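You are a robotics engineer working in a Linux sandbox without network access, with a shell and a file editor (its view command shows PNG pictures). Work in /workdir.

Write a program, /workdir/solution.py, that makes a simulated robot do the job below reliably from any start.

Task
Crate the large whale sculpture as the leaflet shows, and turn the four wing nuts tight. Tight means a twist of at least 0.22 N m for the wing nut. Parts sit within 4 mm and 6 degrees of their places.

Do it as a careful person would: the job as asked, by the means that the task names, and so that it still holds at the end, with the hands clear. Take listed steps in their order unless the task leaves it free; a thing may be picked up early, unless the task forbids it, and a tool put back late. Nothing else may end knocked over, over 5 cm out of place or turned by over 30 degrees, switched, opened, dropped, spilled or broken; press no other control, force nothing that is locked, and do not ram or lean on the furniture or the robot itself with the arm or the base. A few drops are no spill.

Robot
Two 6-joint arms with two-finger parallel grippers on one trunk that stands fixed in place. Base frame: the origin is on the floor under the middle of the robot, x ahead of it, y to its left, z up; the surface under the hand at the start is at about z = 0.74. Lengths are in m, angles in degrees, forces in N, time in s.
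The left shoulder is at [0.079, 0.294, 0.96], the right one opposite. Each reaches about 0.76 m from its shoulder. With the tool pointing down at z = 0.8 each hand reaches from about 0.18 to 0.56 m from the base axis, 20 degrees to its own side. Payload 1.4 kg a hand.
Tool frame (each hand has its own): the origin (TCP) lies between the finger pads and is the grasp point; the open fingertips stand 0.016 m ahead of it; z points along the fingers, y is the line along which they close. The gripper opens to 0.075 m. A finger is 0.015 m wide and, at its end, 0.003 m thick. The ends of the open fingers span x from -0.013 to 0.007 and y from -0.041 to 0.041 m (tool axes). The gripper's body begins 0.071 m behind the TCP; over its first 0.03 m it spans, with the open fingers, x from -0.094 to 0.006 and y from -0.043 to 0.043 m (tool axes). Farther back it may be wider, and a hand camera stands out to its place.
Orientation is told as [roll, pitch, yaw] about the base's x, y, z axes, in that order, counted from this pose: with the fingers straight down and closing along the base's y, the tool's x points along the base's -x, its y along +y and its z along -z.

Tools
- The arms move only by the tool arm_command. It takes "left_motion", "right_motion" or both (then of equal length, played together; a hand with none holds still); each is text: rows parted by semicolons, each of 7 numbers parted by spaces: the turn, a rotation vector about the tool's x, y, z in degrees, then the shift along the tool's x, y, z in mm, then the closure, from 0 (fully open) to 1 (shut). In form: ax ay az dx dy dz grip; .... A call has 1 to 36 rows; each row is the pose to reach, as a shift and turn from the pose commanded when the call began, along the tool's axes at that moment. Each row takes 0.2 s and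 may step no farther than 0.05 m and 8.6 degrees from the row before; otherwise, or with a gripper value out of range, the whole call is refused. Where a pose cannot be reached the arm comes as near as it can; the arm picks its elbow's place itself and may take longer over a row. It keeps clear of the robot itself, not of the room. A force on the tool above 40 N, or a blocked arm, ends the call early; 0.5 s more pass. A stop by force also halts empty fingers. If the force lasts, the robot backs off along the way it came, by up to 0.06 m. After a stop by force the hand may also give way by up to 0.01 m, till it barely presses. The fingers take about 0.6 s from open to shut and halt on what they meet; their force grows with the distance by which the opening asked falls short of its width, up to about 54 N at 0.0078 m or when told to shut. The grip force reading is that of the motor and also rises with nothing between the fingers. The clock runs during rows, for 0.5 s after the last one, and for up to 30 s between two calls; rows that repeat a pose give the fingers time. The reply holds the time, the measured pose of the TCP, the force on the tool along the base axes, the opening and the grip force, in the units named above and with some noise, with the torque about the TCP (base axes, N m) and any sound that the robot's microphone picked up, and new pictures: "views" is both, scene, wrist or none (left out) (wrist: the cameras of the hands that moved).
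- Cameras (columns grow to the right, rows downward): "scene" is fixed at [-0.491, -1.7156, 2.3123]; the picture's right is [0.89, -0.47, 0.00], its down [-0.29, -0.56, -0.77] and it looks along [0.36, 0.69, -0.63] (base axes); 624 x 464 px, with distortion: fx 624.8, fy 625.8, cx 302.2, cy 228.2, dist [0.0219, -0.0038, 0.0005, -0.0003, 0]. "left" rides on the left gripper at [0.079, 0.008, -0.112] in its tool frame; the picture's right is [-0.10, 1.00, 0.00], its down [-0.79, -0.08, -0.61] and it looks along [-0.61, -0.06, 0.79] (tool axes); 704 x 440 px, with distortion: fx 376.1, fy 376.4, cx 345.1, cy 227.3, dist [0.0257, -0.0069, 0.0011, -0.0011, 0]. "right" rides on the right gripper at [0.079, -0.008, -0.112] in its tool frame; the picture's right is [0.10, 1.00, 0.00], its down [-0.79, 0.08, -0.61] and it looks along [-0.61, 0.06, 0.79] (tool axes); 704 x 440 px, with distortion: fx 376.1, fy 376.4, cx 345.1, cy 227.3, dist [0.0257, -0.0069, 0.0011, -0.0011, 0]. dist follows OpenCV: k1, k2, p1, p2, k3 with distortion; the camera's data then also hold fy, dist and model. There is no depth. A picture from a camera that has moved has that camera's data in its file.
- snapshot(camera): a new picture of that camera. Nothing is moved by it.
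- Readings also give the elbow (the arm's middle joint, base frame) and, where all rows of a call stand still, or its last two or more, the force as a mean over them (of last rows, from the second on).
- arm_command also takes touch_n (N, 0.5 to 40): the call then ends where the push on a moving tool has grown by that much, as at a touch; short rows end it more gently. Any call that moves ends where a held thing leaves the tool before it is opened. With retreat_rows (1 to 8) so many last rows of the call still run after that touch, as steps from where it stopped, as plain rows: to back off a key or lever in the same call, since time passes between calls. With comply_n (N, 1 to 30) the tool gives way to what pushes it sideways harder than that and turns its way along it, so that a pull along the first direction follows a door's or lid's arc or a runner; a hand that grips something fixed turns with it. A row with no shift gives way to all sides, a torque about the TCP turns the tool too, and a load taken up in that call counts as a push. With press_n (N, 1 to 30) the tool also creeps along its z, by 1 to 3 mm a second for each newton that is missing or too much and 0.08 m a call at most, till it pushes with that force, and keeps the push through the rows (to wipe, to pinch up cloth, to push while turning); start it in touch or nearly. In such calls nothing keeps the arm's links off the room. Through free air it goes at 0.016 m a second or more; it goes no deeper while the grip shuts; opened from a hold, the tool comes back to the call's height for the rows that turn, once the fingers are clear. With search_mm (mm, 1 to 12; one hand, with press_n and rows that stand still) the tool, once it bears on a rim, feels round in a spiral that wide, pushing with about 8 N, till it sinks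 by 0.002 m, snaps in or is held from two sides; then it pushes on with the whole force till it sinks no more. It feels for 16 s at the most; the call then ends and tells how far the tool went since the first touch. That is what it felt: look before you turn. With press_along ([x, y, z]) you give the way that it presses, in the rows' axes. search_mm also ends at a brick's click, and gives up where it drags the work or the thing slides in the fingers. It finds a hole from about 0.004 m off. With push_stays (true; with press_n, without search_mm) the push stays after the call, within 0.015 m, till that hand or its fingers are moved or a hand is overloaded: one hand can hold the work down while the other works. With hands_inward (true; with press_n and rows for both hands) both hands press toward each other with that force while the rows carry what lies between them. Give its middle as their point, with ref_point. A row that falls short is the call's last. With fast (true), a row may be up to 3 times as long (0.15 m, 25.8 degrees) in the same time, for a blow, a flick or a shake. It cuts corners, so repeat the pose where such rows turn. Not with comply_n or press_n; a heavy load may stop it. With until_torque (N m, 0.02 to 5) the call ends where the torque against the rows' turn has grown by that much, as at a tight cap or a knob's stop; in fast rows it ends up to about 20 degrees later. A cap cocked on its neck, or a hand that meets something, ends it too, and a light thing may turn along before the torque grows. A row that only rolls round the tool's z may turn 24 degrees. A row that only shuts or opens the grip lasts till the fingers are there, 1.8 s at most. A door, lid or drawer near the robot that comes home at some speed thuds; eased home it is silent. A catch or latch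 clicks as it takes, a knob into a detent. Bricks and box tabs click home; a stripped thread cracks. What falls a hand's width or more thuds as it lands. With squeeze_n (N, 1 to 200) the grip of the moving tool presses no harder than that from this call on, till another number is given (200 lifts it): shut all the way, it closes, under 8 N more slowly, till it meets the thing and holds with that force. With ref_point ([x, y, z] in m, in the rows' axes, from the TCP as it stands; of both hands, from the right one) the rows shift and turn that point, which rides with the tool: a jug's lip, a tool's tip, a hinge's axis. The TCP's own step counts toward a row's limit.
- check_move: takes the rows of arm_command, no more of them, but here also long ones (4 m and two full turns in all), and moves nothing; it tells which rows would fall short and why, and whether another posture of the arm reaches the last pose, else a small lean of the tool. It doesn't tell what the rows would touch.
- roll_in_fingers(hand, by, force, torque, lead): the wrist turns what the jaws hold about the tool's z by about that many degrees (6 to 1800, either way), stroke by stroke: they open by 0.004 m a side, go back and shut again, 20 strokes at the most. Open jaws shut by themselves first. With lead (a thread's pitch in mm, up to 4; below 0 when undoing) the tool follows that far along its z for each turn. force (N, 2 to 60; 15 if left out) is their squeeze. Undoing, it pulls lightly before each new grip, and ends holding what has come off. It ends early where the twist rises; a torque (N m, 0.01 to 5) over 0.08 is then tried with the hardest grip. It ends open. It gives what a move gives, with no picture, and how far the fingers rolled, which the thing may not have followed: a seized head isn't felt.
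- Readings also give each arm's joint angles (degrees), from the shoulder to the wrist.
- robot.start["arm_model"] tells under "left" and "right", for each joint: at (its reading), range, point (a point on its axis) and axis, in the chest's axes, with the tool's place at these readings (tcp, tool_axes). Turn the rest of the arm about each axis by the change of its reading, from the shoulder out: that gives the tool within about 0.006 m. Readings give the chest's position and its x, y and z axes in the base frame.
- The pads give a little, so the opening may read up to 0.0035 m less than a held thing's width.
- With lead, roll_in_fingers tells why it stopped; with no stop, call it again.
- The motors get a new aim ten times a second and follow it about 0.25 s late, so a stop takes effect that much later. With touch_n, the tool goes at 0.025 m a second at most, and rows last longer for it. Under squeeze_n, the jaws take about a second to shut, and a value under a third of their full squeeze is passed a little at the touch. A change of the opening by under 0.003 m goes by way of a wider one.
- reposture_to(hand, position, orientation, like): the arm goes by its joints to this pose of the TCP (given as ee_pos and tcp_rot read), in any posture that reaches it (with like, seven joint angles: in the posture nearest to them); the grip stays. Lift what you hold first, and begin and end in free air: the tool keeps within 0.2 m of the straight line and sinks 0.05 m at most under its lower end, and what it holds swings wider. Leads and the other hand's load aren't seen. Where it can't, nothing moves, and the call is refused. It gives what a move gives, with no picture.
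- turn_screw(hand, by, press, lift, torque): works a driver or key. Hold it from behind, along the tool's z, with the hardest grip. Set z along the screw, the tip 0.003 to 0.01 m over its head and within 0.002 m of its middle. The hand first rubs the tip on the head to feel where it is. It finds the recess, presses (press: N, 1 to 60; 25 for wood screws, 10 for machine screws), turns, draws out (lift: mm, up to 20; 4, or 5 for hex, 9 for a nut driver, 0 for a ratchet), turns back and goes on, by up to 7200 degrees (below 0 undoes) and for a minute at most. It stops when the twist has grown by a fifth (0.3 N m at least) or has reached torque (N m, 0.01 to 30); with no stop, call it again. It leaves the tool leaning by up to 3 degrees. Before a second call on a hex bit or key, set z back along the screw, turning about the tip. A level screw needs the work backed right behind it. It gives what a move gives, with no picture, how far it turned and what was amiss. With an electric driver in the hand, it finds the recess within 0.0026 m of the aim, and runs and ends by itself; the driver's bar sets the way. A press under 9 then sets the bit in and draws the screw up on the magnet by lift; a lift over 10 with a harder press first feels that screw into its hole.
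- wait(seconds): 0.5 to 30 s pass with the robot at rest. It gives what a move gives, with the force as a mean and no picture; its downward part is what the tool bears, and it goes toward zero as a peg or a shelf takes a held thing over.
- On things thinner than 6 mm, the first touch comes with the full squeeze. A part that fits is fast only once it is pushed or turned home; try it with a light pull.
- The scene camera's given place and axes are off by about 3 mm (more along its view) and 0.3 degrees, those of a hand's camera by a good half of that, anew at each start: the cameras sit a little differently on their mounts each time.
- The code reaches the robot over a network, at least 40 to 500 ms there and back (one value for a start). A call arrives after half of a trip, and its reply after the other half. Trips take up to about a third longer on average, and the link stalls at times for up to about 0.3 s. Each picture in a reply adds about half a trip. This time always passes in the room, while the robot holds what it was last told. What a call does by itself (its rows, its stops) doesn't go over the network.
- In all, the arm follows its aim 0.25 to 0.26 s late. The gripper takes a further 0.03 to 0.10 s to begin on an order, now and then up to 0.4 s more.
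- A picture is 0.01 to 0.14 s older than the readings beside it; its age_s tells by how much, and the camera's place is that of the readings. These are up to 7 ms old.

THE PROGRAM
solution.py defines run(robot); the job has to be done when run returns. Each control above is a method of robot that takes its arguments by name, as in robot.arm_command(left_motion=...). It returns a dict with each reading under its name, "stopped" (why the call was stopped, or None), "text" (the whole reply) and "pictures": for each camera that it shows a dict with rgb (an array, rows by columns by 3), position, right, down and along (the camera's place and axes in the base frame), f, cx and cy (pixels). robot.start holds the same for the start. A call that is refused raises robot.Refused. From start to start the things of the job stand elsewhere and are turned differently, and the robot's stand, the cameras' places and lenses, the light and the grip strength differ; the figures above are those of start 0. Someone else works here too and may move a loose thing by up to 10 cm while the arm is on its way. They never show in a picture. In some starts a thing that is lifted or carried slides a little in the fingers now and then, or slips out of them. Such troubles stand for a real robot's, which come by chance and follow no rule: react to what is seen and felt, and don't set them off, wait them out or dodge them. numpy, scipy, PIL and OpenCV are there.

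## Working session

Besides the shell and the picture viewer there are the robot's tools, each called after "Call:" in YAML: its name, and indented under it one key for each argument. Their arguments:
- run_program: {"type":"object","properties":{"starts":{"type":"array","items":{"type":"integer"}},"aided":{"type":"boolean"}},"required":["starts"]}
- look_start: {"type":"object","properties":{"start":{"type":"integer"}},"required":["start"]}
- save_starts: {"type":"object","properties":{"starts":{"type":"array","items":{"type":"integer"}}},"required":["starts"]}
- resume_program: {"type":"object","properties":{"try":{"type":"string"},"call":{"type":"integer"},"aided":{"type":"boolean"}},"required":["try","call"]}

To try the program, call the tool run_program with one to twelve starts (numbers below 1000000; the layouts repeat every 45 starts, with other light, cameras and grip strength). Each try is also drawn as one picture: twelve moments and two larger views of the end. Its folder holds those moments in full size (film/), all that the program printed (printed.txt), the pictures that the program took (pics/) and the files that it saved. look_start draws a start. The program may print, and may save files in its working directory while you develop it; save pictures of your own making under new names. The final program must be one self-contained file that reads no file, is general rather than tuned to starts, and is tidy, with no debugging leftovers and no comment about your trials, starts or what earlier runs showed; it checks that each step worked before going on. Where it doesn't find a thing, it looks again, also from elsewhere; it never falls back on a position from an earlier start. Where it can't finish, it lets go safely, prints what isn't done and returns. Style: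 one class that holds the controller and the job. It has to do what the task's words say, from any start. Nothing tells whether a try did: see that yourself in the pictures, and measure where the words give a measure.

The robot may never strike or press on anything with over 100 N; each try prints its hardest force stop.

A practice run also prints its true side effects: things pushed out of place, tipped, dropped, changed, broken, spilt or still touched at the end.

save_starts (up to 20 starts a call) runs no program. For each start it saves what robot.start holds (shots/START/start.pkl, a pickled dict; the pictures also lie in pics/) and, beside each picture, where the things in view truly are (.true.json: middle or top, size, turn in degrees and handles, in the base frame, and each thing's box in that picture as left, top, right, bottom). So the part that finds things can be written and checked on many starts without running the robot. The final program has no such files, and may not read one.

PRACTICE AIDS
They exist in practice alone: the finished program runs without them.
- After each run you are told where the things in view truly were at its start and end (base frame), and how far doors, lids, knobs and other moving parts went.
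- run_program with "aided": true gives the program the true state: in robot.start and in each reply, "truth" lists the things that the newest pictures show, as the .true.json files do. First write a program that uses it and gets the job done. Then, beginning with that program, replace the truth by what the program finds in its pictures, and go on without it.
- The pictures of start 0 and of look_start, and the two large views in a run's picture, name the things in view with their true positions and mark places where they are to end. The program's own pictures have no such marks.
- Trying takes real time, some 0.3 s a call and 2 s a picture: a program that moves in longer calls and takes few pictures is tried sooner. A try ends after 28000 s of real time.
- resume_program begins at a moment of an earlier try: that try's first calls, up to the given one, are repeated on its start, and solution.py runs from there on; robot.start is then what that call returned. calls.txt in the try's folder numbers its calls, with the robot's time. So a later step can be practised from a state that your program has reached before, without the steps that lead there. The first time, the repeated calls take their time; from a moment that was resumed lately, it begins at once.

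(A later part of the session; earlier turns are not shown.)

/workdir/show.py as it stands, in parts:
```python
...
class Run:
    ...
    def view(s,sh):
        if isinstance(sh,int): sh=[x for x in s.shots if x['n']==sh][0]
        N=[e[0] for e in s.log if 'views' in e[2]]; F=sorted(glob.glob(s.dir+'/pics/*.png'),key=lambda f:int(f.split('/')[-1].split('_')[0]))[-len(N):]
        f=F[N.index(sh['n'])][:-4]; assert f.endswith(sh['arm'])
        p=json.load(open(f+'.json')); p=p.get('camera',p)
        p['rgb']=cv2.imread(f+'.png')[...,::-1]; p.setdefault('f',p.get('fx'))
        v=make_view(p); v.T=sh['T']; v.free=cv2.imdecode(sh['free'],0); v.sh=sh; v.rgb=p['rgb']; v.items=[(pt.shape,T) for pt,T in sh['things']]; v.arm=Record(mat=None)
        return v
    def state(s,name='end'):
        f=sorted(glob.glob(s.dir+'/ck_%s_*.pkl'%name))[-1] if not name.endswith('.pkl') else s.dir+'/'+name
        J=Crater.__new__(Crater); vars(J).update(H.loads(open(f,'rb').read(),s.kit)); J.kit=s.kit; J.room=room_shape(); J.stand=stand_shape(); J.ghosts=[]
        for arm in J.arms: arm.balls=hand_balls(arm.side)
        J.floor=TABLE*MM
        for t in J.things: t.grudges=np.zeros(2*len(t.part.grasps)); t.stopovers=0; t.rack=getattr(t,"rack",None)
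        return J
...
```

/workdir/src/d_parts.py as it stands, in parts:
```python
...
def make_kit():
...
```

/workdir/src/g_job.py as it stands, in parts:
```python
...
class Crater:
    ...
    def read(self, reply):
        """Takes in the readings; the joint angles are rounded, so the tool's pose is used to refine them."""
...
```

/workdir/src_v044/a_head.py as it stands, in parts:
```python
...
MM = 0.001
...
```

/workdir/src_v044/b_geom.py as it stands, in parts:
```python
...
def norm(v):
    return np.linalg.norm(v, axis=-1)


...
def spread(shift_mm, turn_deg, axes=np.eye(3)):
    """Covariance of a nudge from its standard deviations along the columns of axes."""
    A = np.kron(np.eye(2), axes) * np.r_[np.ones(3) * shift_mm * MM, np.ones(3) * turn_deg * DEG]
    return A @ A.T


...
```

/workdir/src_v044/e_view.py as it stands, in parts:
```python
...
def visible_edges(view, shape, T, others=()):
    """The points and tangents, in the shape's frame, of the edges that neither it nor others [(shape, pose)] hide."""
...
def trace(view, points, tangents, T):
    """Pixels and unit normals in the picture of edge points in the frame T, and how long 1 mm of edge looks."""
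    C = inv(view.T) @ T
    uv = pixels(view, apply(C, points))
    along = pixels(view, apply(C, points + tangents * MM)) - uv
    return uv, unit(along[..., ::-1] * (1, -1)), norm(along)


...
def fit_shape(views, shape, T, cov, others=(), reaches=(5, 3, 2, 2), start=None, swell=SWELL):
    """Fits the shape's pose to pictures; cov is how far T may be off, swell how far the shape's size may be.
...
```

```bash
cd /workdir && cat show.py | head -70; grep -n "def rate" -A48 src/g_job.py; grep -n "def detect" -A62 src/g_job.py; grep -n "post" runs/044_start225/trace.txt | head -50 | cut -c1-170
```

```text
from dev import *
import harness as H
class Run:
    def __init__(s,name,kit=None):
        s.dir='/workdir/runs/'+name; s.kit=kit or make_kit(); s.log,s.shots=H.loads(open(s.dir+'/log.pkl','rb').read(),s.kit)
    def view(s,sh):
        if isinstance(sh,int): sh=[x for x in s.shots if x['n']==sh][0]
        N=[e[0] for e in s.log if 'views' in e[2]]; F=sorted(glob.glob(s.dir+'/pics/*.png'),key=lambda f:int(f.split('/')[-1].split('_')[0]))[-len(N):]
        f=F[N.index(sh['n'])][:-4]; assert f.endswith(sh['arm'])
        p=json.load(open(f+'.json')); p=p.get('camera',p)
        p['rgb']=cv2.imread(f+'.png')[...,::-1]; p.setdefault('f',p.get('fx'))
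        v=make_view(p); v.T=sh['T']; v.free=cv2.imdecode(sh['free'],0); v.sh=sh; v.rgb=p['rgb']; v.items=[(pt.shape,T) for pt,T in sh['things']]; v.arm=Record(mat=None)
        return v
    def state(s,name='end'):
        f=sorted(glob.glob(s.dir+'/ck_%s_*.pkl'%name))[-1] if not name.endswith('.pkl') else s.dir+'/'+name
        J=Crater.__new__(Crater); vars(J).update(H.loads(open(f,'rb').read(),s.kit)); J.kit=s.kit; J.room=room_shape(); J.stand=stand_shape(); J.ghosts=[]
        for arm in J.arms: arm.balls=hand_balls(arm.side)
        J.floor=TABLE*MM
        for t in J.things: t.grudges=np.zeros(2*len(t.part.grasps)); t.stopovers=0; t.rack=getattr(t,"rack",None)
        return J
fmt=H.fmt
if __name__=='__main__':
    # show.py run n1,n2,.. [cols] [scale] [crop x0,y0,x1,y1] [raw]
    R=Run(sys.argv[1]); a=sys.argv[2]
    ns=[x['n'] for x in R.shots if int(a.split('-')[0])<=x['n']<=int(a.split('-')[1])] if '-' in a else [int(x) for x in a.split(',')]
    cols=int(sys.argv[3]) if len(sys.argv)>3 else 3; sc=float(sys.argv[4]) if len(sys.argv)>4 else 0.7
    crop=[int(x) for x in sys.argv[5].split(',')] if len(sys.argv)>5 and ',' in sys.argv[5] else None
    ims=[]
    for n in ns:
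        v=R.view(n); ims.append(draw(v,[] if 'raw' in sys.argv else v.items,max(sc,1),crop,rgb=v.rgb,mask='mask' in sys.argv))
    sheet(ims,'/workdir/tmp/a.png',cols,min(sc,1),ns)
359:    def rate(self, views, blank, part, T, others):
360-        """Weighs what all views say for the pose T and for those that look nearly like it, and gives the best."""
361-        shape, cov, fits = part.shape, spread(2.2, 0.7), []
362-        for view, mask in zip(views, blank):
363-            if len(visible_edges(view, shape, T, others)[0]) > 25:
364-                start = climb(lambda tries, blur: self.support([view], shape, tries, blur, [mask]), T, cov, (3, 1), 100)[0]
365-                near = max((fit_shape([view], shape, T, cov, others, (3, 2), s) for s in (start, T)), key=lambda f: f.share)
366-                fits.append([fit_shape([view], shape, near.T @ guise, cov, others, (2,)) for guise in part.guises])
367-        if not fits:
368-            return Record(T=T, merit=0.0, share=0.0, lead=0.0)
369-        seen, share = np.moveaxis([[(f.seen, f.share) for f in row] for row in fits], -1, 0)
370-        merits = (seen * (share - 0.6)).sum(0)
371-        k = merits.argmax()
372-        weights = seen[:, k] * share[:, k] ** 6 + 1e-9
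373-        T = T @ part.guises[k]
374-        T = nudge(T, weights @ offset(T, np.array([row[k].T for row in fits])) / weights.sum())
375-        return Record(T=T, merit=merits[k], share=seen[:, k] @ share[:, k] / (seen[:, k].sum() + 1),
376-                      lead=merits[k] - np.delete(merits, k).max(initial=0))
377-
378-    @staticmethod
379-    def resting(T, shift_mm, turn_deg):
380-        """The covariance of a thing that rests on something level."""
381-        return spread(np.array([shift_mm, shift_mm, 0.4]), np.array([0.25, 0.25, turn_deg]), T[:3, :3].T)
382-
383-    def find_base(self, view):
384-        """Searches one view for the base while the arm's errors are still unknown."""
385-        shape, H = self.kit.base.shape, self.sight_jacobian(view.arm, self.base)
386-        S = H @ self.P @ H.T + spread(1, 0.1)
387-        tries = nudge(pose(), np.random.default_rng(0).standard_normal((30000, 6)) @ np.linalg.cholesky(S).T * 1.1)
388-        coloured, mat = self.colour_votes([view], [view.free], self.kit.base, apply(tries, PLATE_POINTS))
389-        tries = tries[(coloured > 0.35) & (mat < 0.15)]
390-        if not len(tries):
391-            return False
392-        scores = self.support([view], shape, tries, 8)
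393-        near = np.linalg.inv(np.linalg.inv(S) + np.linalg.inv(spread(np.array([8, 8, 15]), np.array([3, 3, 3]))))
394-        fits = []
395-        for _ in range(10):
396-            T = tries[scores.argmax()]
397-            scores[norm(tries[:, :2, 3] - T[:2, 3]) < 12 * MM] = 0
398-            start = climb(lambda tries, blur: self.support([view], shape, tries, blur), T, near, (6, 4, 3, 2))[0]
399-            fits.append(fit_shape([view], shape, pose(), S, (), (6, 4, 3, 2, 2), start))
400-        best = max(fits, key=lambda f: f.share * f.seen / (f.seen + 100))
401-        return best.seen > 200 and self.track(view, self.base, 0.6, best.T).found
402-
403-    # ------------------------------------------------------------ keeping clear
404-
405-    def balls(self, arm, q, width, held=False):
406-        """Balls that cover the hand and forearm at the readings q, with points on what the hand holds."""
407-        frames = self.frames(arm, q)
286:    def detect(self, views, part, rests, area, count=1, but=(), level=TABLE * MM):
287-        """Searches the views for parts of one kind that rest in the area and are not yet known; the best come first."""
288-        shape, others = part.shape, self.scenery(*but)
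289-        pitch = float(np.clip(norm(shape.half) / 12, 3.5 * MM, 7 * MM))
290-        bodies = [body for s, P in others for corners in s.corners if (body := apply(P, corners))[:, 2].max() > level + 2 * MM]
291-        blank = [view.free & 1 - silhouette(view, bodies, 1) for view in views]
292-        tries = []
293-        for rest in rests:
294-            reach = norm(apply(rest, np.vstack(shape.corners))[:, :2]).max()
295-            period = part.period if rest is part.rests[0] else 2 * np.pi
296-            yaws = np.arange(0, period, np.clip(1.5 * pitch / reach, 3 * DEG, 15 * DEG))
297-            tries.append(self.plausible(views, blank, part, grid(area, pitch, level), about(2, yaws) @ rest))
298-        tries = np.concatenate(tries)
299-        scores = np.zeros((len(views), len(tries)))
300-        for k, (view, mask) in enumerate(zip(views, blank)):
301-            own = self.colour_votes([view], [mask], part, apply(tries, shape.core[:10]))[0] > 0.45
302-            if own.any():
303-                strength, number = edge_support(view, shape, tries[own], 3, mask, 60)
304-                scores[k, own] = (strength - 0.3 * number) / (number + 0.3)
305-        total, found = (np.maximum(scores, 0) ** 2).sum(0), []
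306-        for _ in range(4 * count + 6 if len(tries) else 0):
307-            best = total.argmax()
308-            if total[best] < 0.01 or sum(fit.share > 0.85 for fit in found) >= count:
309-                break
310-            T, k = tries[best], scores[:, best].argmax()
311-            total[norm(offset(T, tries) / np.repeat([2.5 * pitch, 0.5], 3)) < 1] = 0
312-            fits = [self.refine(views[k:k + 1], part, T, pitch, others, blank[k:k + 1])]
313-            if T[2, 2] < 0.999:
314-                fits.append(self.refine(views, part, fits[0], pitch, others, blank))
315-            fit = max((self.rate(views, blank, part, T, others) for T in fits), key=lambda f: f.merit)
316-            rivals = [f for f in found if distance(shape, apply(inv(f.T) @ fit.T, shape.core)).min() < 1 * MM]
317-            in_the_open = distance(self.room, apply(fit.T, shape.middle)[None])[0] > -4 * MM
318-            if in_the_open and fit.share > 0.78 and fit.merit > max([8] + [f.merit for f in rivals]):
319-                found = [f for f in found if not any(f is rival for rival in rivals)] + [fit]
320-                if fit.share > 0.85:
321-                    total[distance(shape, apply(inv(fit.T) @ tries, shape.core[:8])).min(1) < 4 * MM] = 0
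322-        return sorted(found, key=lambda f: -f.merit)[:count]
323-
324-    def colour_votes(self, views, blank, part, points):
325-        """For sets of points within a part: the best share of its colour in any view, and the worst share of mat."""
326-        votes = []
327-        for view, mask in zip(views, blank):
328-            at = cells(view, project(view, points))
329-            masks = self.colours(view)
330-            votes.append([(masks[part.colour][at] & mask[at]).mean(-1), masks["mat"][at].mean(-1)])
331-        return np.max(votes, 0)
332-
333-    def plausible(self, views, blank, part, places, turns):
334-        """The poses, of all turns at all places, at which the pictures show the part's colour."""
335-        core = apply(turns, part.shape.core)
336-        central = core[0, np.argmin(norm(core[0, :, :2]))] * EZ
337-        ring = central + np.c_[circle(0.25 * part.shape.half[:2].min(), n=5), np.zeros(5)]
338-        coloured, mat = self.colour_votes(views, blank, part, places[:, None] + ring)
339-        places = places[(coloured > 0.1) & (mat < 0.7)]
340-        tries = []
341-        for T, points in zip(turns, core):
342-            left = places
343-            for count, least, most in ((5, 0.3, 0.5), (16, 0.5, 0.26)):
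344-                coloured, mat = self.colour_votes(views, blank, part, left[:, None] + points[:count])
345-                left = left[(coloured > least) & (mat < most)]
346-            tries.append(shifted(T, left))
347-        return np.concatenate(tries)
348-
16:[28 68] detect post 6.3s 
20:[28 68] detect post 6.8s 
131:[110 278] MOVE post (137.8 -199.0 -25.8|-0.1 -0.1 42.2) r42/42:0.3 pinch [ 0.   0.  47.5] to (63.0 -118.0 -4.8|0.0 0.0 90.0)
133:[112 287]   track right post ok share 0.93 seen 113 sur 0 [-0.24 -1.22  0.1  -0.02 -0.08  1.12]
135:[114 291]   track right post ok share 0.91 seen 99 sur 5 [-0.82 -0.04  1.45 -0.03  0.36  0.04]
140:[119 297]   track right post ok share 1.00 seen 47 sur 0 [ 0.55  0.11 -0.22  0.2  -0.38 -0.02]
143:[124 311]   track left post ok share 0.88 seen 87 sur 1 [-0.42  0.19 -1.37  0.03  0.21  0.03]
144:[124 311]   track right post ok share 0.98 seen 47 sur 0 [-0.11  0.02  0.48  0.05  0.1   0.02]
148:[127 314]   track left post ok share 0.88 seen 90 sur 3 [ 0.57 -0.04 -0.42  0.02 -0.31  0.13]
149:[127 314]   track right post ok share 1.00 seen 47 sur 0 [-0.1   0.02  0.03  0.04  0.06 -0.01]
152:[130 319]   track left post ok share 0.89 seen 89 sur 0 [ 0.24 -0.06 -0.2   0.03 -0.09  0.11]
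153:[130 319]   track right post ok share 1.00 seen 47 sur 0 [-0.15  0.01  0.08  0.02  0.13 -0.02]
159:[135 326]   track left post ok share 0.89 seen 88 sur 2 [-0.87  0.14 -0.51  0.02  0.55 -0.03]
160:[135 326]   track right post ok share 0.98 seen 47 sur 0 [0.01 0.01 0.31 0.   0.   0.02]
169:[145 341]   search post True [ 0.    0.65 -0.23 -0.   -0.   -0.12]
171:[145 341] MOVE post (-99.2 -253.0 -26.5|0.1 0.1 -165.5) r18/18:0.1 pinch [ 0.   0.  47.5] to (-63.0 -118.0 -4.8|0.0 0.0 0.0)
173:[147 348]   track right post ok share 0.95 seen 110 sur 0 [ 1.05  0.4   0.07 -0.05 -0.19 -0.14]
178:[152 355]   track right post ok share 0.91 seen 79 sur 1 [-0.1  -0.23  0.93 -0.04  0.23 -0.18]
180:[157 374]   track left post ok share 1.00 seen 13 sur 1 [-0.29 -0.08  0.4   0.02 -0.04 -0.02]
182:[158 375]   track right post ok share 0.85 seen 200 sur 2 [ 0.1  -0.26  0.21  0.02 -0.09  0.27]
183:[158 375]   track left post ok share 0.96 seen 92 sur 0 [-0.04 -0.19  0.32 -0.35 -0.05  0.06]
184:[158 375]   track right post ok share 0.88 seen 78 sur 0 [ 0.06  0.16 -0.13  0.3  -0.07  0.11]
187:[160 377]   track left post ok share 1.00 seen 13 sur 0 [ 0.   -0.01  0.    0.   -0.01 -0.  ]
189:[161 378]   track right post ok share 0.85 seen 204 sur 1 [ 0.14  0.   -0.11 -0.1   0.01  0.02]
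190:[161 378]   track left post ok share 0.95 seen 93 sur 0 [ 0.02 -0.01  0.04 -0.01 -0.01  0.03]
191:[161 378]   track right post ok share 0.92 seen 79 sur 0 [-0.    0.03 -0.05  0.06  0.03  0.11]
193:[163 382]   track left post ok share 1.00 seen 11 sur 0 [-0.02 -0.01  0.05  0.01  0.    0.  ]
195:[164 383]   track right post ok share 0.84 seen 217 sur 1 [ 0.27 -0.   -0.02 -0.05  0.03  0.02]
196:[164 383]   track left post ok share 0.91 seen 92 sur 2 [ 0.12 -0.45  0.01 -0.24  0.02 -0.09]
197:[164 383]   track right post ok share 0.91 seen 79 sur 0 [-0.03  0.25 -0.    0.19  0.02  0.03]
202:[168 389]   track left post NO share 1.00 seen 10 sur 0 [0. 0. 0. 0. 0. 0.]
204:[169 390]   track right post ok share 0.86 seen 232 sur 1 [ 0.14 -0.07 -0.09 -0.12  0.05 -0.04]
205:[169 390]   track left post ok share 0.88 seen 95 sur 0 [ 0.07 -0.27 -0.02 -0.21 -0.01  0.  ]
206:[169 390]   track right post ok share 0.92 seen 78 sur 0 [ 0.01  0.09  0.02  0.12 -0.02  0.01]
210:[173 396]   track right post ok share 0.85 seen 232 sur 2 [ 0.24 -0.22  0.06 -0.09  0.05  0.17]
211:[173 396]   track left post ok share 0.89 seen 94 sur 1 [ 0.08 -0.2   0.06 -0.07 -0.01 -0.04]
212:[173 396]   track right post ok share 0.92 seen 78 sur 0 [ 0.01  0.07 -0.01  0.01 -0.02  0.01]
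216:[177 401]   track right post ok share 0.84 seen 231 sur 0 [-0.03  0.05 -0.11  0.01 -0.02 -0.  ]
217:[177 401]   track left post ok share 0.86 seen 99 sur 1 [-0.09  0.46 -0.08  0.49 -0.01 -0.04]
218:[177 401]   track right post ok share 0.92 seen 78 sur 0 [-0.01 -0.33 -0.   -0.39  0.01  0.01]
222:[181 407]   track right post ok share 0.83 seen 231 sur 1 [ 0.23 -0.04 -0.02 -0.04  0.   -0.02]
223:[181 407]   track left post ok share 0.88 seen 97 sur 0 [ 0.05 -0.09 -0.19 -0.02 -0.   -0.01]
224:[181 407]   track right post ok share 0.91 seen 78 sur 0 [ 0.   -0.05  0.15 -0.06 -0.01  0.02]
227:[185 412]   track right post ok share 0.84 seen 156 sur 1 [-0.31  0.05 -0.12  0.01  0.   -0.01]
229:[185 412]   search post False [0. 0. 0. 0. 0. 0.]
232:[189 422]   track left post ok share 0.91 seen 211 sur 4 [ 0.28  0.22 -0.13  0.31  0.06  0.16]
234:[189 422]   track left post ok share 0.72 seen 143 sur 0 [ 0.15 -0.22 -0.5   0.16 -0.17 -0.34]
235:[189 422]   search post True [  6.06  -1.06 -89.08  -0.01  -0.86  -3.98]
238:[193 432]   track right post ok share 0.78 seen 26 sur 0 [-0.11 -0.08  0.15 -0.03  0.03  0.02]
240:[193 432]   search post False [0. 0. 0. 0. 0. 0.]
```

```bash
cd /workdir && grep -n "def post_shape" -A28 src/d_parts.py; grep -n "post" src/d_parts.py src/g_job.py src/h_plan.py | cut -c1-190; grep -n "def check_hold" -A32 src/i_carry.py; grep -n "def track" -A40 src/g_job.py
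```

```text
37:def post_shape():
38-    """Its grooves face +x and +y."""
39-    a, g, d = 14, 4.5, 7.5
40-    section = [(-a, -a), (a, -a), (a, -g), (d, -g), (d, g), (a, g), (a, a), (g, a), (g, d), (-g, d), (-g, a), (-a, a)]
41-    pieces = prism(section, 0, 95, 1.0) + rim(circle(3.5), 95, 1, True) + rim(circle(3.5), 0, -1, True)
42-    for x0, y0, x1, y1 in ((-a, -a, d, d), (0, -a, a, -g), (-a, 0, -g, a), (g, g, a, a)):
43-        pieces += block([(x0, y0), (x1, y0), (x1, y1), (x0, y1)], 0.5, 94.5)
44-    return make_shape(pieces, 2.5)
45-
46-
47-def cradle_shape():
48-    half = [(28.7, 0.3), (28.7, 35.3), (22.6, 35.3), (4.5, 20.8)]
49-    pieces = prism(half + [(-x, z) for x, z in half[::-1]], -7.8, 7.8) + block(rectangle(58, 21, 0, 10.5), -8, 8)
50-    for s in (1, -1):
51-        pieces += block([(4.5 * s, 0), (29 * s, 0), (29 * s, 35.5), (22.6 * s, 35.5), (4.5 * s, 21)], -8, 8)
52-    return make_shape(stood_up(pieces), 2.0)
53-
54-
55-def slat_pieces(length):
56-    a, e = length / 2, length / 2 - 13.8
57-    half = [(e, 4.5), (e, 0.3), (a, 0.3), (a, 43.7), (e, 43.7), (e, 39.5)]
58-    pieces = prism(half + [(-x, z) for x, z in half[::-1]], -4, 4) + block(rectangle(length, 35, 0, 22), -4, 4)
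59-    for s in (1, -1):
60-        pieces += block(rectangle(a - e, 44, s * (a + e) / 2, 22), -4, 4)
61-    return stood_up(pieces)
62-
63-
64-def rack_places():
65-    return [flat(0, 34 * (k - 1.5), RACK_FLOOR) for k in range(4)]
src/d_parts.py:37:def post_shape():
src/d_parts.py:174:    kit.post = make_part(
src/d_parts.py:175:        "post", post_shape(), "wood", period=360, guises=(0, 90, 180, 270), twins=[(1, 1, 0)], weight=0.4,
src/d_parts.py:220:            "posts": [seat(kit.post, x, y, SUNK, yaw, ROD_TOP) for (x, y), yaw in zip(RODS, (180, 90, 270, 0))],
src/g_job.py:83:            arm.posture = {key: [float(value) for value in reply[arm.name + reading]] for key, reading in
src/g_job.py:87:        """The joints' play is taken up against the motion, and what held only for the last posture fades."""
src/g_job.py:416:        """The least gap, up to 40 mm, between the arm and anything else, for each posture in q.
src/g_job.py:417:        beside holds the postures of the other arm to reckon with, if not its present one."""
src/g_job.py:462:            self.call("reposture_to", hand=arm.name, **arm.posture)
src/g_job.py:545:            postures = self.readings_for(arm, tries)
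src/g_job.py:546:            costs = strain(postures) + np.abs(np.arange(-2, 12)) * 0.15
src/g_job.py:548:                result.append(postures[costs.argmin()])
src/g_job.py:566:        """A few postures round the readings q toward which the room grows fastest."""
src/g_job.py:614:    def make_room(self, arm, postures):
src/g_job.py:615:        """Parks the other arm if it is in the way of these postures."""
src/g_job.py:616:        near, parked = (self.clearance(arm, postures, OPEN, [], True, beside) for beside in (None, PARKED))
src/g_job.py:669:        """The best posture, or None, from which the camera sees these points; slant gives the cost of each line of sight."""
src/g_job.py:675:        postures = np.vstack([arm.q, self.readings_for(arm, tries)])
src/g_job.py:676:        postures = postures[np.isfinite(strain(postures))]
src/g_job.py:677:        cameras = self.tool(arm, postures) @ arm.mount
src/g_job.py:679:        costs = (strain(postures) + slant(unit(sights)) + 0.1 * norm(postures - arm.q) + 0.2 * (norm(postures - arm.q) > 0)
src/g_job.py:683:        order = order[self.clearance(arm, postures[order], 0.02, self.obstacles(), True, beside) > 25 * MM]
src/g_job.py:693:        return postures[min(order, key=lambda k: costs[k] + 4 * (1 - shown[k].mean()))] if len(order) else None
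src/g_job.py:808:        wanted = [(kit.racks["long"][0], 1), (kit.racks["short"][0], 1), (kit.lid, 1), (kit.whale, 1), (kit.post, 4),
src/h_plan.py:6:        With more care, postures near the ends of the joints' range cost more."""
src/h_plan.py:15:            postures = self.readings_for(arm, poses)
src/h_plan.py:16:            twisted = np.abs(postures - postures[0]).max((0, 2)) > 60 * DEG
src/h_plan.py:17:            worst = strain(postures).max(0)
179:    def check_hold(self, arm, shift_mm, turn_deg, cameras=None):
180-        """Makes sure that the arm still holds its thing, and sees how it now sits in the fingers."""
181-        thing, views = arm.held, [self.look(camera, arm.held) for camera in cameras or [arm]]
182-        self.feel_hold(arm)
183-        self.loosen(thing, self.slipping(thing, shift_mm, turn_deg))
184-        return self.agree([self.track(view, thing) for view in views]) or self.search(views, thing, self.slipping(thing, 4, 8))
185-
186-    def drop_claim(self, arm):
187-        """The thing that the arm held is taken to stay where it is now."""
188-        thing, T = arm.held, self.where(arm.held)
189-        arm.held = None
190-        self.reset(thing, T, spread(1.0, 1.0))
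191-        return thing
192-
193-    # ------------------------------------------------------------ putting down
194-
195-    @staticmethod
196-    def tool_for(arm, T):
197-        """The tool's pose that puts the held thing at T."""
198-        return T @ inv(arm.held.T)
199-
200-    def post_helper(self, arm, T, tools):
201-        """Brings the other hand's camera to where it sees the held thing at T from the side, clear of these tool poses.
202-        Gives the arms whose cameras then show the thing."""
203-        helper, part, beside = self.other(arm), arm.held.part, self.readings_for(arm, tools)
204-        points = apply(T, part.shape.middle + (part.shape.half + 2 * MM) * CUBE)
205-        points[:, 2] = np.clip(points[:, 2], points[:, 2].min() + 6 * MM, points[:, 2].min() + 30 * MM)
206-        own = unit(points.mean(0) - apply(tools[-1], arm.mount[:3, 3]))
207-
208-        def slant(sights):
209-            end_on = (sights @ T[:3, 0]) ** 2 * self.is_slat(part)
210-            return 1.5 * (sights @ own) ** 2 + 3 * (sights[:, 2] + 0.55) ** 2 + 2.5 * end_on
211-
213:    def track(self, view, thing, least=0.6, start=None):
214-        """Fits a thing to the newest view; if enough of its edges are there, the filter learns from it."""
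215-        arm, shape = view.arm, thing.part.shape
216-        view.T = self.tool(arm) @ arm.mount
217-        T, others, H = self.where(thing), self.scenery(thing), self.sight_jacobian(arm, thing)
218-        S = H @ self.P @ H.T + spread(0.08, 0.03)
219-        points, tangents = visible_edges(view, shape, T, others)
220-        if len(points) < 12:
221-            return Record(found=False, share=0.0, seen=0.0)
222-        J = pixel_jacobian(view, points, trace(view, points, tangents, T)[1], T)
223-        doubt = np.sqrt(((J @ S) * J).sum(1).mean())
224-        fits = [fit_shape([view], shape, T, S, others, (5, 3, 2, 2) if doubt > 1 else (3, 2, 2), start)]
225-        if start is None and fits[0].share < 0.92:
226-            cov = 4 * S + spread(0.3, 0.03)
227-            sizes, ways = np.linalg.eigh(np.linalg.cholesky(cov).T @ J.T @ J @ np.linalg.cholesky(cov) / len(J))
228-            ways = (np.linalg.cholesky(cov) @ ways / np.sqrt(np.maximum(sizes, 1))).T[-3:]
229-            starts = [nudge(T, way * pixels_off) for way in ways for pixels_off in (3, -3)]
230-            mask = view.free & 1 - self.cover(view, thing)
231-            blurs = [blur for blur in (8, 4, 2) if blur < 3 * max(doubt, 0.7)] + [1]
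232-            starts.append(climb(lambda tries, blur: self.support([view], shape, tries, blur, [mask]), T, cov, blurs)[0])
233-            fits += [fit_shape([view], shape, T, cov, others, (3, 2, 2), start) for start in starts]
234-        for fit in fits:
235-            fit.step = offset(T, fit.T)
236-            fit.surprise = fit.step @ np.linalg.solve(S, fit.step)
237-        fit = max(fits, key=lambda f: f.share - 0.001 * f.surprise)
238-        fit.found = fit.share > least + 0.002 * fit.surprise and fit.seen > 10
239-        if fit.found:
240-            if fit.surprise > 25:
241-                self.doubt(arm, thing, fit.surprise / 12)
242-                return self.track(view, thing, least, fit.T)
243-            info = fit.info * min(1.0, (100 / fit.seen) ** 0.5) * fit.share ** 6
244-            self.update(H, S, fit.step, info @ np.linalg.inv(np.eye(6) + spread(0.05, 0.02) @ info))
245-        return fit
246-
247-    def doubt(self, arm, thing, factor):
248-        """Widens the filter's doubt about an arm and a thing after a sighting that it did not expect, though not beyond
249-        the doubt about the arm that it began with."""
250-        scale, own = np.ones(len(self.P)), slice(arm.at, arm.at + ARM_STATES)
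251-        scale[own] = scale[thing.at:thing.at + 6] = factor ** 0.5
252-        self.P = self.P * np.outer(scale, scale)
253-        first = np.concatenate([sd for _, sd in ERRORS])
```

```bash
cd /workdir && ls runs/044_start225 | head -30; grep -n "MOVE\|==\|moved" runs/044_start225/trace.txt | head -30 | cut -c1-170; sed -n 170,180p src/d_parts.py; sed -n 212,232p src/d_parts.py; sed -n 665,712p src/g_job.py; sed -n 800,850p src/g_job.py; grep -n "shots" harness.py | head
cat > tmp/g.py <<'E'
import sys; sys.path.insert(0,'/workdir')
from show import *
import re
kit=make_kit()
for n in sys.argv[1:]:
    R=Run('044_start'+n,kit)
    tr=open(R.dir+'/trace.txt').read().split('\n')
    calls=[int(re.match(r'\[(\d+)',l).group(1)) for l in tr if 'search post' in l]
    J=R.state('end')
    for sh in R.shots:
        if sh['n'] in calls:
            v=R.view(sh)
            for i,(pt,T) in enumerate(sh['things']):
                if pt is kit.post and abs(abs(T[0,3])-.063)<.004 and abs(abs(T[1,3])-.118)<.004 and abs(T[2,3]+.0048)<.004 or pt is kit.post and abs(abs(T[0,3])-.063)<.004 and abs(abs(T[1,3])-.118)<.004 and T[2,2]<-.9:
                    others=[(p.shape,P) for k,(p,P) in enumerate(sh['things']) if k!=i]
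                    if len(visible_edges(v,pt.shape,T,others)[0])>25:
                        f=[fit_shape([v],pt.shape,T@g,spread(1,.5),others,(3,2,2)) for g in pt.guises]
                        print(n,sh['n'],sh['arm'],np.round(T[:2,3]/MM),'%.0f'%(norm(T[:3,3]-v.T[:3,3])/MM),' '.join('%.2f/%.0f'%(x.share,x.seen) for x in f),np.round([x.seen*(x.share-.6) for x in f]))
E
timeout 60 python tmp/g.py 225 226
```

```text
calls.txt
ck_crad_62.pkl
ck_crad_86.pkl
ck_end_1099.pkl
ck_long_331.pkl
ck_long_355.pkl
ck_long_375.pkl
ck_post_145.pkl
ck_post_193.pkl
ck_post_229.pkl
ck_post_232.pkl
ck_post_268.pkl
ck_post_283.pkl
ck_post_316.pkl
ck_shor_1029.pkl
ck_shor_1089.pkl
ck_shor_427.pkl
ck_shor_488.pkl
ck_shor_548.pkl
ck_shor_607.pkl
ck_shor_665.pkl
ck_shor_726.pkl
ck_shor_790.pkl
ck_shor_850.pkl
ck_shor_909.pkl
ck_shor_970.pkl
ck_survey_34.pkl
ck_whal_110.pkl
film
film.png
35:[34 111] MOVE cradle (164.7 111.8 -25.3|-0.2 -0.1 49.1) l0/0:1.1 pinch [-17.   0.  22.] to (0.0 22.0 -4.8|0.0 0.0 0.0)
70:[62 175] MOVE cradle (174.1 6.0 -25.2|-0.2 0.0 141.1) r6/6:1.2 pinch [17.  0. 22.] to (0.0 -64.0 -4.8|0.0 0.0 0.0)
100:[86 224] MOVE whale (163.2 385.4 -24.6|0.1 0.7 129.9) l5s12/6:2.3 pinch [24.  0. 23.] to (0.0 0.0 15.0|0.0 0.0 -90.0)
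131:[110 278] MOVE post (137.8 -199.0 -25.8|-0.1 -0.1 42.2) r42/42:0.3 pinch [ 0.   0.  47.5] to (63.0 -118.0 -4.8|0.0 0.0 90.0)
171:[145 341] MOVE post (-99.2 -253.0 -26.5|0.1 0.1 -165.5) r18/18:0.1 pinch [ 0.   0.  47.5] to (-63.0 -118.0 -4.8|0.0 0.0 0.0)
249:[197 439] MOVE post (-62.6 -119.1 0.0|0.0 0.0 -20.6) l42/42:0.3 pinch [ 0.   0.  47.5] to (-63.0 -118.0 -4.8|0.0 0.0 0.0)
296:[229 502] MOVE post (-124.0 -31.8 -25.3|0.0 0.0 -14.5) l0/0:0.4 pinch [ 0.  0. 65.] to (-63.0 118.0 -4.8|0.0 0.0 -90.0)
303:[232 510] TROUBLE RuntimeError('something near the post has moved') carry
311:[237 521] MOVE post (-124.6 -31.9 -25.5|0.1 -0.1 -14.8) r12/12:0.5 pinch [ 0.  0. 65.] to (-63.0 118.0 -4.8|0.0 0.0 -90.0)
360:[268 577] MOVE post (-190.9 -172.7 -9.9|-92.6 4.4 -112.6) r33*:4.6 pinch [ 0.   0.  47.5] to (95.0 330.0 -25.7|0.0 0.0 -15.0)
378:[283 610] MOVE post (96.4 329.0 -25.7|-0.0 -0.0 -15.0) l42/42:0.3 pinch [ 0.   0.  47.5] to (63.0 118.0 -4.8|0.0 0.0 180.0)
416:[316 675] MOVE nut (-177.1 72.5 -26.1|0.0 0.0 146.8) r24R*:8.6 pinch [-14.5   0.   13.5] to (-130.0 -245.0 -25.7|0.0 0.0 180.0)
439:[331 710] MOVE long slat (-71.5 234.5 -20.0|0.3 -0.0 177.1) r0/0:1.1 pinch [ 0.  0. 30.] to (63.0 0.0 0.0|0.0 0.0 90.0)
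472:[355 771] MOVE long slat (-69.6 302.5 -20.4|0.3 -0.0 177.3) l0/0:0.6 pinch [ 0.  0. 30.] to (-63.0 0.0 0.0|0.0 0.0 90.0)
505:[375 816] MOVE short slat (-41.8 385.5 -19.0|0.5 0.0 21.9) l12/12v19:2.0 pinch [ 0.  0. 30.] to (0.0 118.0 0.0|0.0 0.0 0.0)
634:[435 945] MOVE short slat (-54.4 417.2 -18.8|0.5 -0.0 21.9) l12/12v19:2.7 pinch [ 0.  0. 30.] to (0.0 118.0 0.0|0.0 0.0 0.0)
766:[496 1070] MOVE short slat (46.6 430.2 -25.7|0.0 -0.0 -74.8) l24/24:0.8 pinch [ 0.  0. 30.] to (0.0 118.0 0.0|0.0 0.0 0.0)
889:[556 1199] MOVE short slat (-67.5 448.8 -18.7|0.4 -0.0 21.9) l0/0v38:2.9 pinch [ 0.  0. 30.] to (0.0 118.0 0.0|0.0 0.0 0.0)
1015:[615 1323] MOVE short slat (93.5 329.6 -25.7|-0.0 0.0 -105.4) l24/24:0.9 pinch [ 0.  0. 30.] to (0.0 118.0 0.0|0.0 0.0 0.0)
1138:[673 1450] MOVE short slat (96.4 332.0 -25.7|-0.0 0.1 -104.8) l30/30:2.2 pinch [14.  0. 30.] to (0.0 118.0 0.0|0.0 0.0 0.0)
1274:[734 1585] MOVE short slat (45.0 427.6 -25.5|0.1 -0.1 106.0) l30/30:2.8 pinch [14.  0. 30.] to (0.0 118.0 0.0|0.0 0.0 0.0)
1397:[798 1715] MOVE short slat (44.7 430.0 -25.7|0.0 0.0 -75.2) l6/6:2.9 pinch [28.  0. 30.] to (0.0 118.0 0.0|0.0 0.0 0.0)
1517:[858 1841] MOVE short slat (-81.0 480.9 -18.6|0.4 -0.1 21.9) l0/0v38:3.6 pinch [ 0.  0. 30.] to (0.0 118.0 0.0|0.0 0.0 0.0)
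1646:[917 1963] MOVE short slat (94.6 255.3 -25.7|-0.0 -0.0 -75.2) l30/30:1.7 pinch [14.  0. 30.] to (0.0 118.0 0.0|0.0 0.0 0.0)
1780:[978 2087] MOVE short slat (93.1 403.6 -25.6|0.1 -0.1 -75.0) l6/6:2.7 pinch [28.  0. 30.] to (0.0 118.0 0.0|0.0 0.0 0.0)
1904:[1037 2212] MOVE short slat (95.7 406.4 -25.6|0.0 0.0 -75.0) l6/6:3.4 pinch [-28.   0.  30.] to (0.0 118.0 0.0|0.0 0.0 0.0)
        snug=(1.5, 1, 1, 3, 3, 1.5),
        holds=[*[hold((x, 0, 23), turn(EX * roll) @ EY, 44, abs(x - 24) / 20 + 4 * abs(roll))
                 for x in (14, 24, 34) for roll in (0, 0.2, -0.2, 0.4, -0.4)],
               *[hold((-26, 0, 21), turn(EX * roll) @ EY, 25, 3, 8, True) for roll in (0, 0.4, -0.4, 0.6, -0.6, 0.8, -0.8)]])
    kit.post = make_part(
        "post", post_shape(), "wood", period=360, guises=(0, 90, 180, 270), twins=[(1, 1, 0)], weight=0.4,
        lying=[(90, 0, 0), (-90, 0, 0)], skews=[EZ * 12, EZ * 24, *[axis * angle for axis in (EX, EY) for angle in (15, 33, 48)]],
        holds=[hold((0, 0, z), axis, 28, abs(z - 47.5) / 80 + (depth > 5), depth) for axis in (EX, EY)
               for z, depth in ((7, 10), (12, 5), (30, 5), (47.5, 5), (65, 5), (83, 5), (88, 10))])
    kit.racks = {}
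    for name, length, along in (("long", 220, (0, 25, -25, 50, -50, 70, -70)), ("short", 110, (0, 14, -14, 28, -28))):
        most = POST_TOP - 15 - z
        releases = [(drop, 0) for drop in np.linspace(0, most, 3 if z else 5)]
        releases += [(most + more, lean * s) for more, lean in ((0, 3.5), (3, 5.5)) for s in (1, -1)]
        return ([seat(kit.long, x, 0, z, 90, POST_TOP, releases) for x in (63, -63)]
                + [seat(kit.short, 0, y, z, 0, POST_TOP, releases) for y in (118, -118)])

    return {"cradles": [seat(kit.cradle, 0, y, SUNK, 0, 0) for y in SLOTS],
            "whale": [seat(kit.whale, 0, 0, 15, -90, 32)],
            "posts": [seat(kit.post, x, y, SUNK, yaw, ROD_TOP) for (x, y), yaw in zip(RODS, (180, 90, 270, 0))],
            "lower slats": slats(0), "upper slats": slats(44),
            "lid": [seat(kit.lid, 0, 0, POST_TOP, 90, ROD_TOP)],
            "wing nuts": [seat(kit.nut, x, y, NUT_TRAVEL[0], 0, ROD_TOP) for x, y in RODS]}


def stand_shape():
    """The robot's own platform, the arms' feet and the mast, in the robot's frame."""
    pieces = block(rectangle(300, 846, 13), 785, 878) + block(circle(60, -60, n=6), 878, 1600)
    for y in (300, -300):
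        pieces += block(circle(70, 55, y, 8), 878, 1020)
    return make_shape(pieces, 10.0)

        if not self.parked(arm):
            self.travel(arm, PARKED)

    def vantage(self, arm, points, ranges, slant, beside=None):
        """The best posture, or None, from which the camera sees these points; slant gives the cost of each line of sight."""
        target, other = points.mean(0), self.other(arm)
        heading = np.arctan2(*(target - self.frames(arm)[0][:3, 3])[1::-1])
        turns = np.array([tool_turn(heading / DEG + yaw, tilt) for yaw in range(-105, 106, 15) for tilt in range(-20, 56, 10)])
        ray = arm.mount[:3, :3] @ unit([*((np.array((345, 95)) - arm.lens.c) / arm.lens.f), 1])
        tries = np.concatenate([pose(target - turns @ (arm.mount[:3, 3] + r * ray), turns) for r in ranges])
        postures = np.vstack([arm.q, self.readings_for(arm, tries)])
        postures = postures[np.isfinite(strain(postures))]
        cameras = self.tool(arm, postures) @ arm.mount
        sights = target - cameras[:, :3, 3]
        costs = (strain(postures) + slant(unit(sights)) + 0.1 * norm(postures - arm.q) + 0.2 * (norm(postures - arm.q) > 0)
                 + 4 * np.maximum(norm(sights) - ranges[0], 0))
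        shown = self.sight(arm, cameras, points) > 0
        order = np.argsort(costs + 4 * (1 - shown.mean(1)))[:120]
        order = order[self.clearance(arm, postures[order], 0.02, self.obstacles(), True, beside) > 25 * MM]
        middles, radii = self.balls(other, other.q if beside is None else np.atleast_2d(beside)[-1], other.width)
        for k in order:
            eye = cameras[k, :3, 3]
            rays = unit(points - eye)
            along = np.clip((middles - eye) @ rays.T, 0, norm(points - eye))
            shown[k] &= (norm(middles[:, None] - eye - along[..., None] * rays) > radii[:, None] + 3 * MM).all(0)
            for shape, T in self.obstacles():
                shown[k] &= ~hidden(shape, apply(inv(T), eye), apply(inv(T), points))
        order = order[shown[order].any(1)]
        return postures[min(order, key=lambda k: costs[k] + 4 * (1 - shown[k].mean()))] if len(order) else None

    def look_at(self, arm, points, ranges):
        """Takes the camera to a good place above some points; the view, or None if there is no such place."""
        goal = self.vantage(arm, np.atleast_2d(points), ranges, lambda sights: 4 * (1 + sights[:, 2]), PARKED)
        if goal is None:
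            return None
        self.park(self.other(arm))
        self.travel(arm, goal, None if arm.held else 0.0)
        return self.picture(arm)

    # ------------------------------------------------------------ finding things

    def scan(self, points, wishes):
        """Takes the view that shows the most of the points that are wished for, and lessens the wish for these."""
        options = []
        for arm in self.arms:
            cameras = self.tool(arm, arm.lookouts) @ arm.mount
            some = np.flatnonzero(wishes > 0.02 * wishes.max())[::1 + len(points) // 500]
            gains = self.sight(arm, cameras, points[some]) @ wishes[some]
                slat = self.add_thing(getattr(kit, name), rack.T @ place, self.resting(rack.T, 3, 1))
                slat.rack, slat.place = rack, place
        for part in missing:
            self.add_thing(part, pose(-EZ), spread(1, 1)).lost = True

    def identify(self, views):
        """Searches the views for the parts that are not yet known, the large ones first; gives those still missing."""
        kit = self.kit
        wanted = [(kit.racks["long"][0], 1), (kit.racks["short"][0], 1), (kit.lid, 1), (kit.whale, 1), (kit.post, 4),
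                  (kit.cradle, 2), (kit.nut, 4)]
        for part, count in wanted:
            for rests, least in ((part.rests[:1], 0.0), (part.rests[1:], 0.85)):
                missing, area = count - len(self.of_kind(part)), self.bench + [[-0.015], [0.015]]
                for fit in self.detect(views, part, rests, area, missing) if missing and rests else ():
                    if fit.share > least:
                        self.add_thing(part, fit.T, self.resting(fit.T, 3, 2))
        return [part for part, count in wanted for _ in range(count - len(self.of_kind(part)))]

    def of_kind(self, part):
        return [thing for thing in self.things if thing.part is part]
28:SKIP=('survey','robot','kit','room','stand','log','shots','last_view','out','t0')
31:        self.log=[];self.shots=[];self.last_view=None;self.n=0;self.clock=0;self.out=open('trace.txt','a');self.t0=time.time()
47:            self.shots.append(dict(n=v.n,arm=v.arm.name,T=self.tool(v.arm)@v.arm.mount,mount=v.arm.mount,q=v.q,width=v.arm.width,prior=v.prior,T0=v.T0,tag=getattr(v,'tag',''),
92:        open('log.pkl','wb').write(dumps((self.log,self.shots),self.kit))
225 145 right [  63. -118.] 188 0.95/86 0.52/163 0.51/163 0.92/86 [ 30. -13. -15.  27.]
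225 185 right [  64. -118.] 340 0.82/155 0.79/141 0.68/104 0.76/118 [35. 27.  8. 19.]
225 189 left [  64. -118.] 372 0.91/213 0.85/161 0.78/124 0.86/175 [66. 40. 22. 45.]
225 193 right [  64. -118.] 336 0.80/26 0.83/33 0.88/25 0.86/18 [5. 8. 7. 4.]
225 229 left [  64. -118.] 231 0.81/215 0.76/153 0.67/96 0.78/157 [46. 25.  7. 28.]
225 229 left [ -63. -118.] 196 0.94/163 0.93/163 0.91/86 0.91/86 [55. 53. 26. 26.]
225 268 right [  64. -118.] 380 0.87/41 0.90/20 0.90/20 0.87/41 [11.  6.  6. 11.]
225 268 right [-63. 118.] 219 0.86/121 0.82/120 0.51/184 0.53/185 [ 31.  26. -17. -13.]
225 316 left [-64. 118.] 236 0.89/209 0.66/287 0.55/211 0.84/134 [ 61.  17. -11.  32.]
225 316 left [ -63. -118.] 434 0.94/36 0.92/35 0.89/17 0.93/18 [12. 11.  5.  6.]
225 316 left [ 63. 118.] 195 0.94/86 0.92/86 0.51/163 0.51/163 [ 29.  27. -14. -15.]
226 127 left [ 63. 118.] 190 0.98/86 0.98/86 0.55/164 0.55/164 [33. 33. -9. -9.]
226 161 right [  63. -118.] 219 0.91/188 0.87/188 0.75/124 0.81/124 [59. 50. 18. 26.]
226 192 right [  63. -118.] 245 0.99/125 0.82/166 0.73/105 0.97/66 [49. 36. 13. 24.]
226 192 right [ -63. -118.] 213 0.87/78 0.74/85 0.48/101 0.58/95 [ 21.  12. -12.  -2.]
226 224 right [-63. 118.] 224 0.89/183 0.86/130 0.83/130 0.88/183 [54. 34. 30. 51.]
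226 224 right [ 63. 118.] 254 0.94/235 0.95/157 0.89/105 0.89/183 [79. 55. 30. 54.]
```

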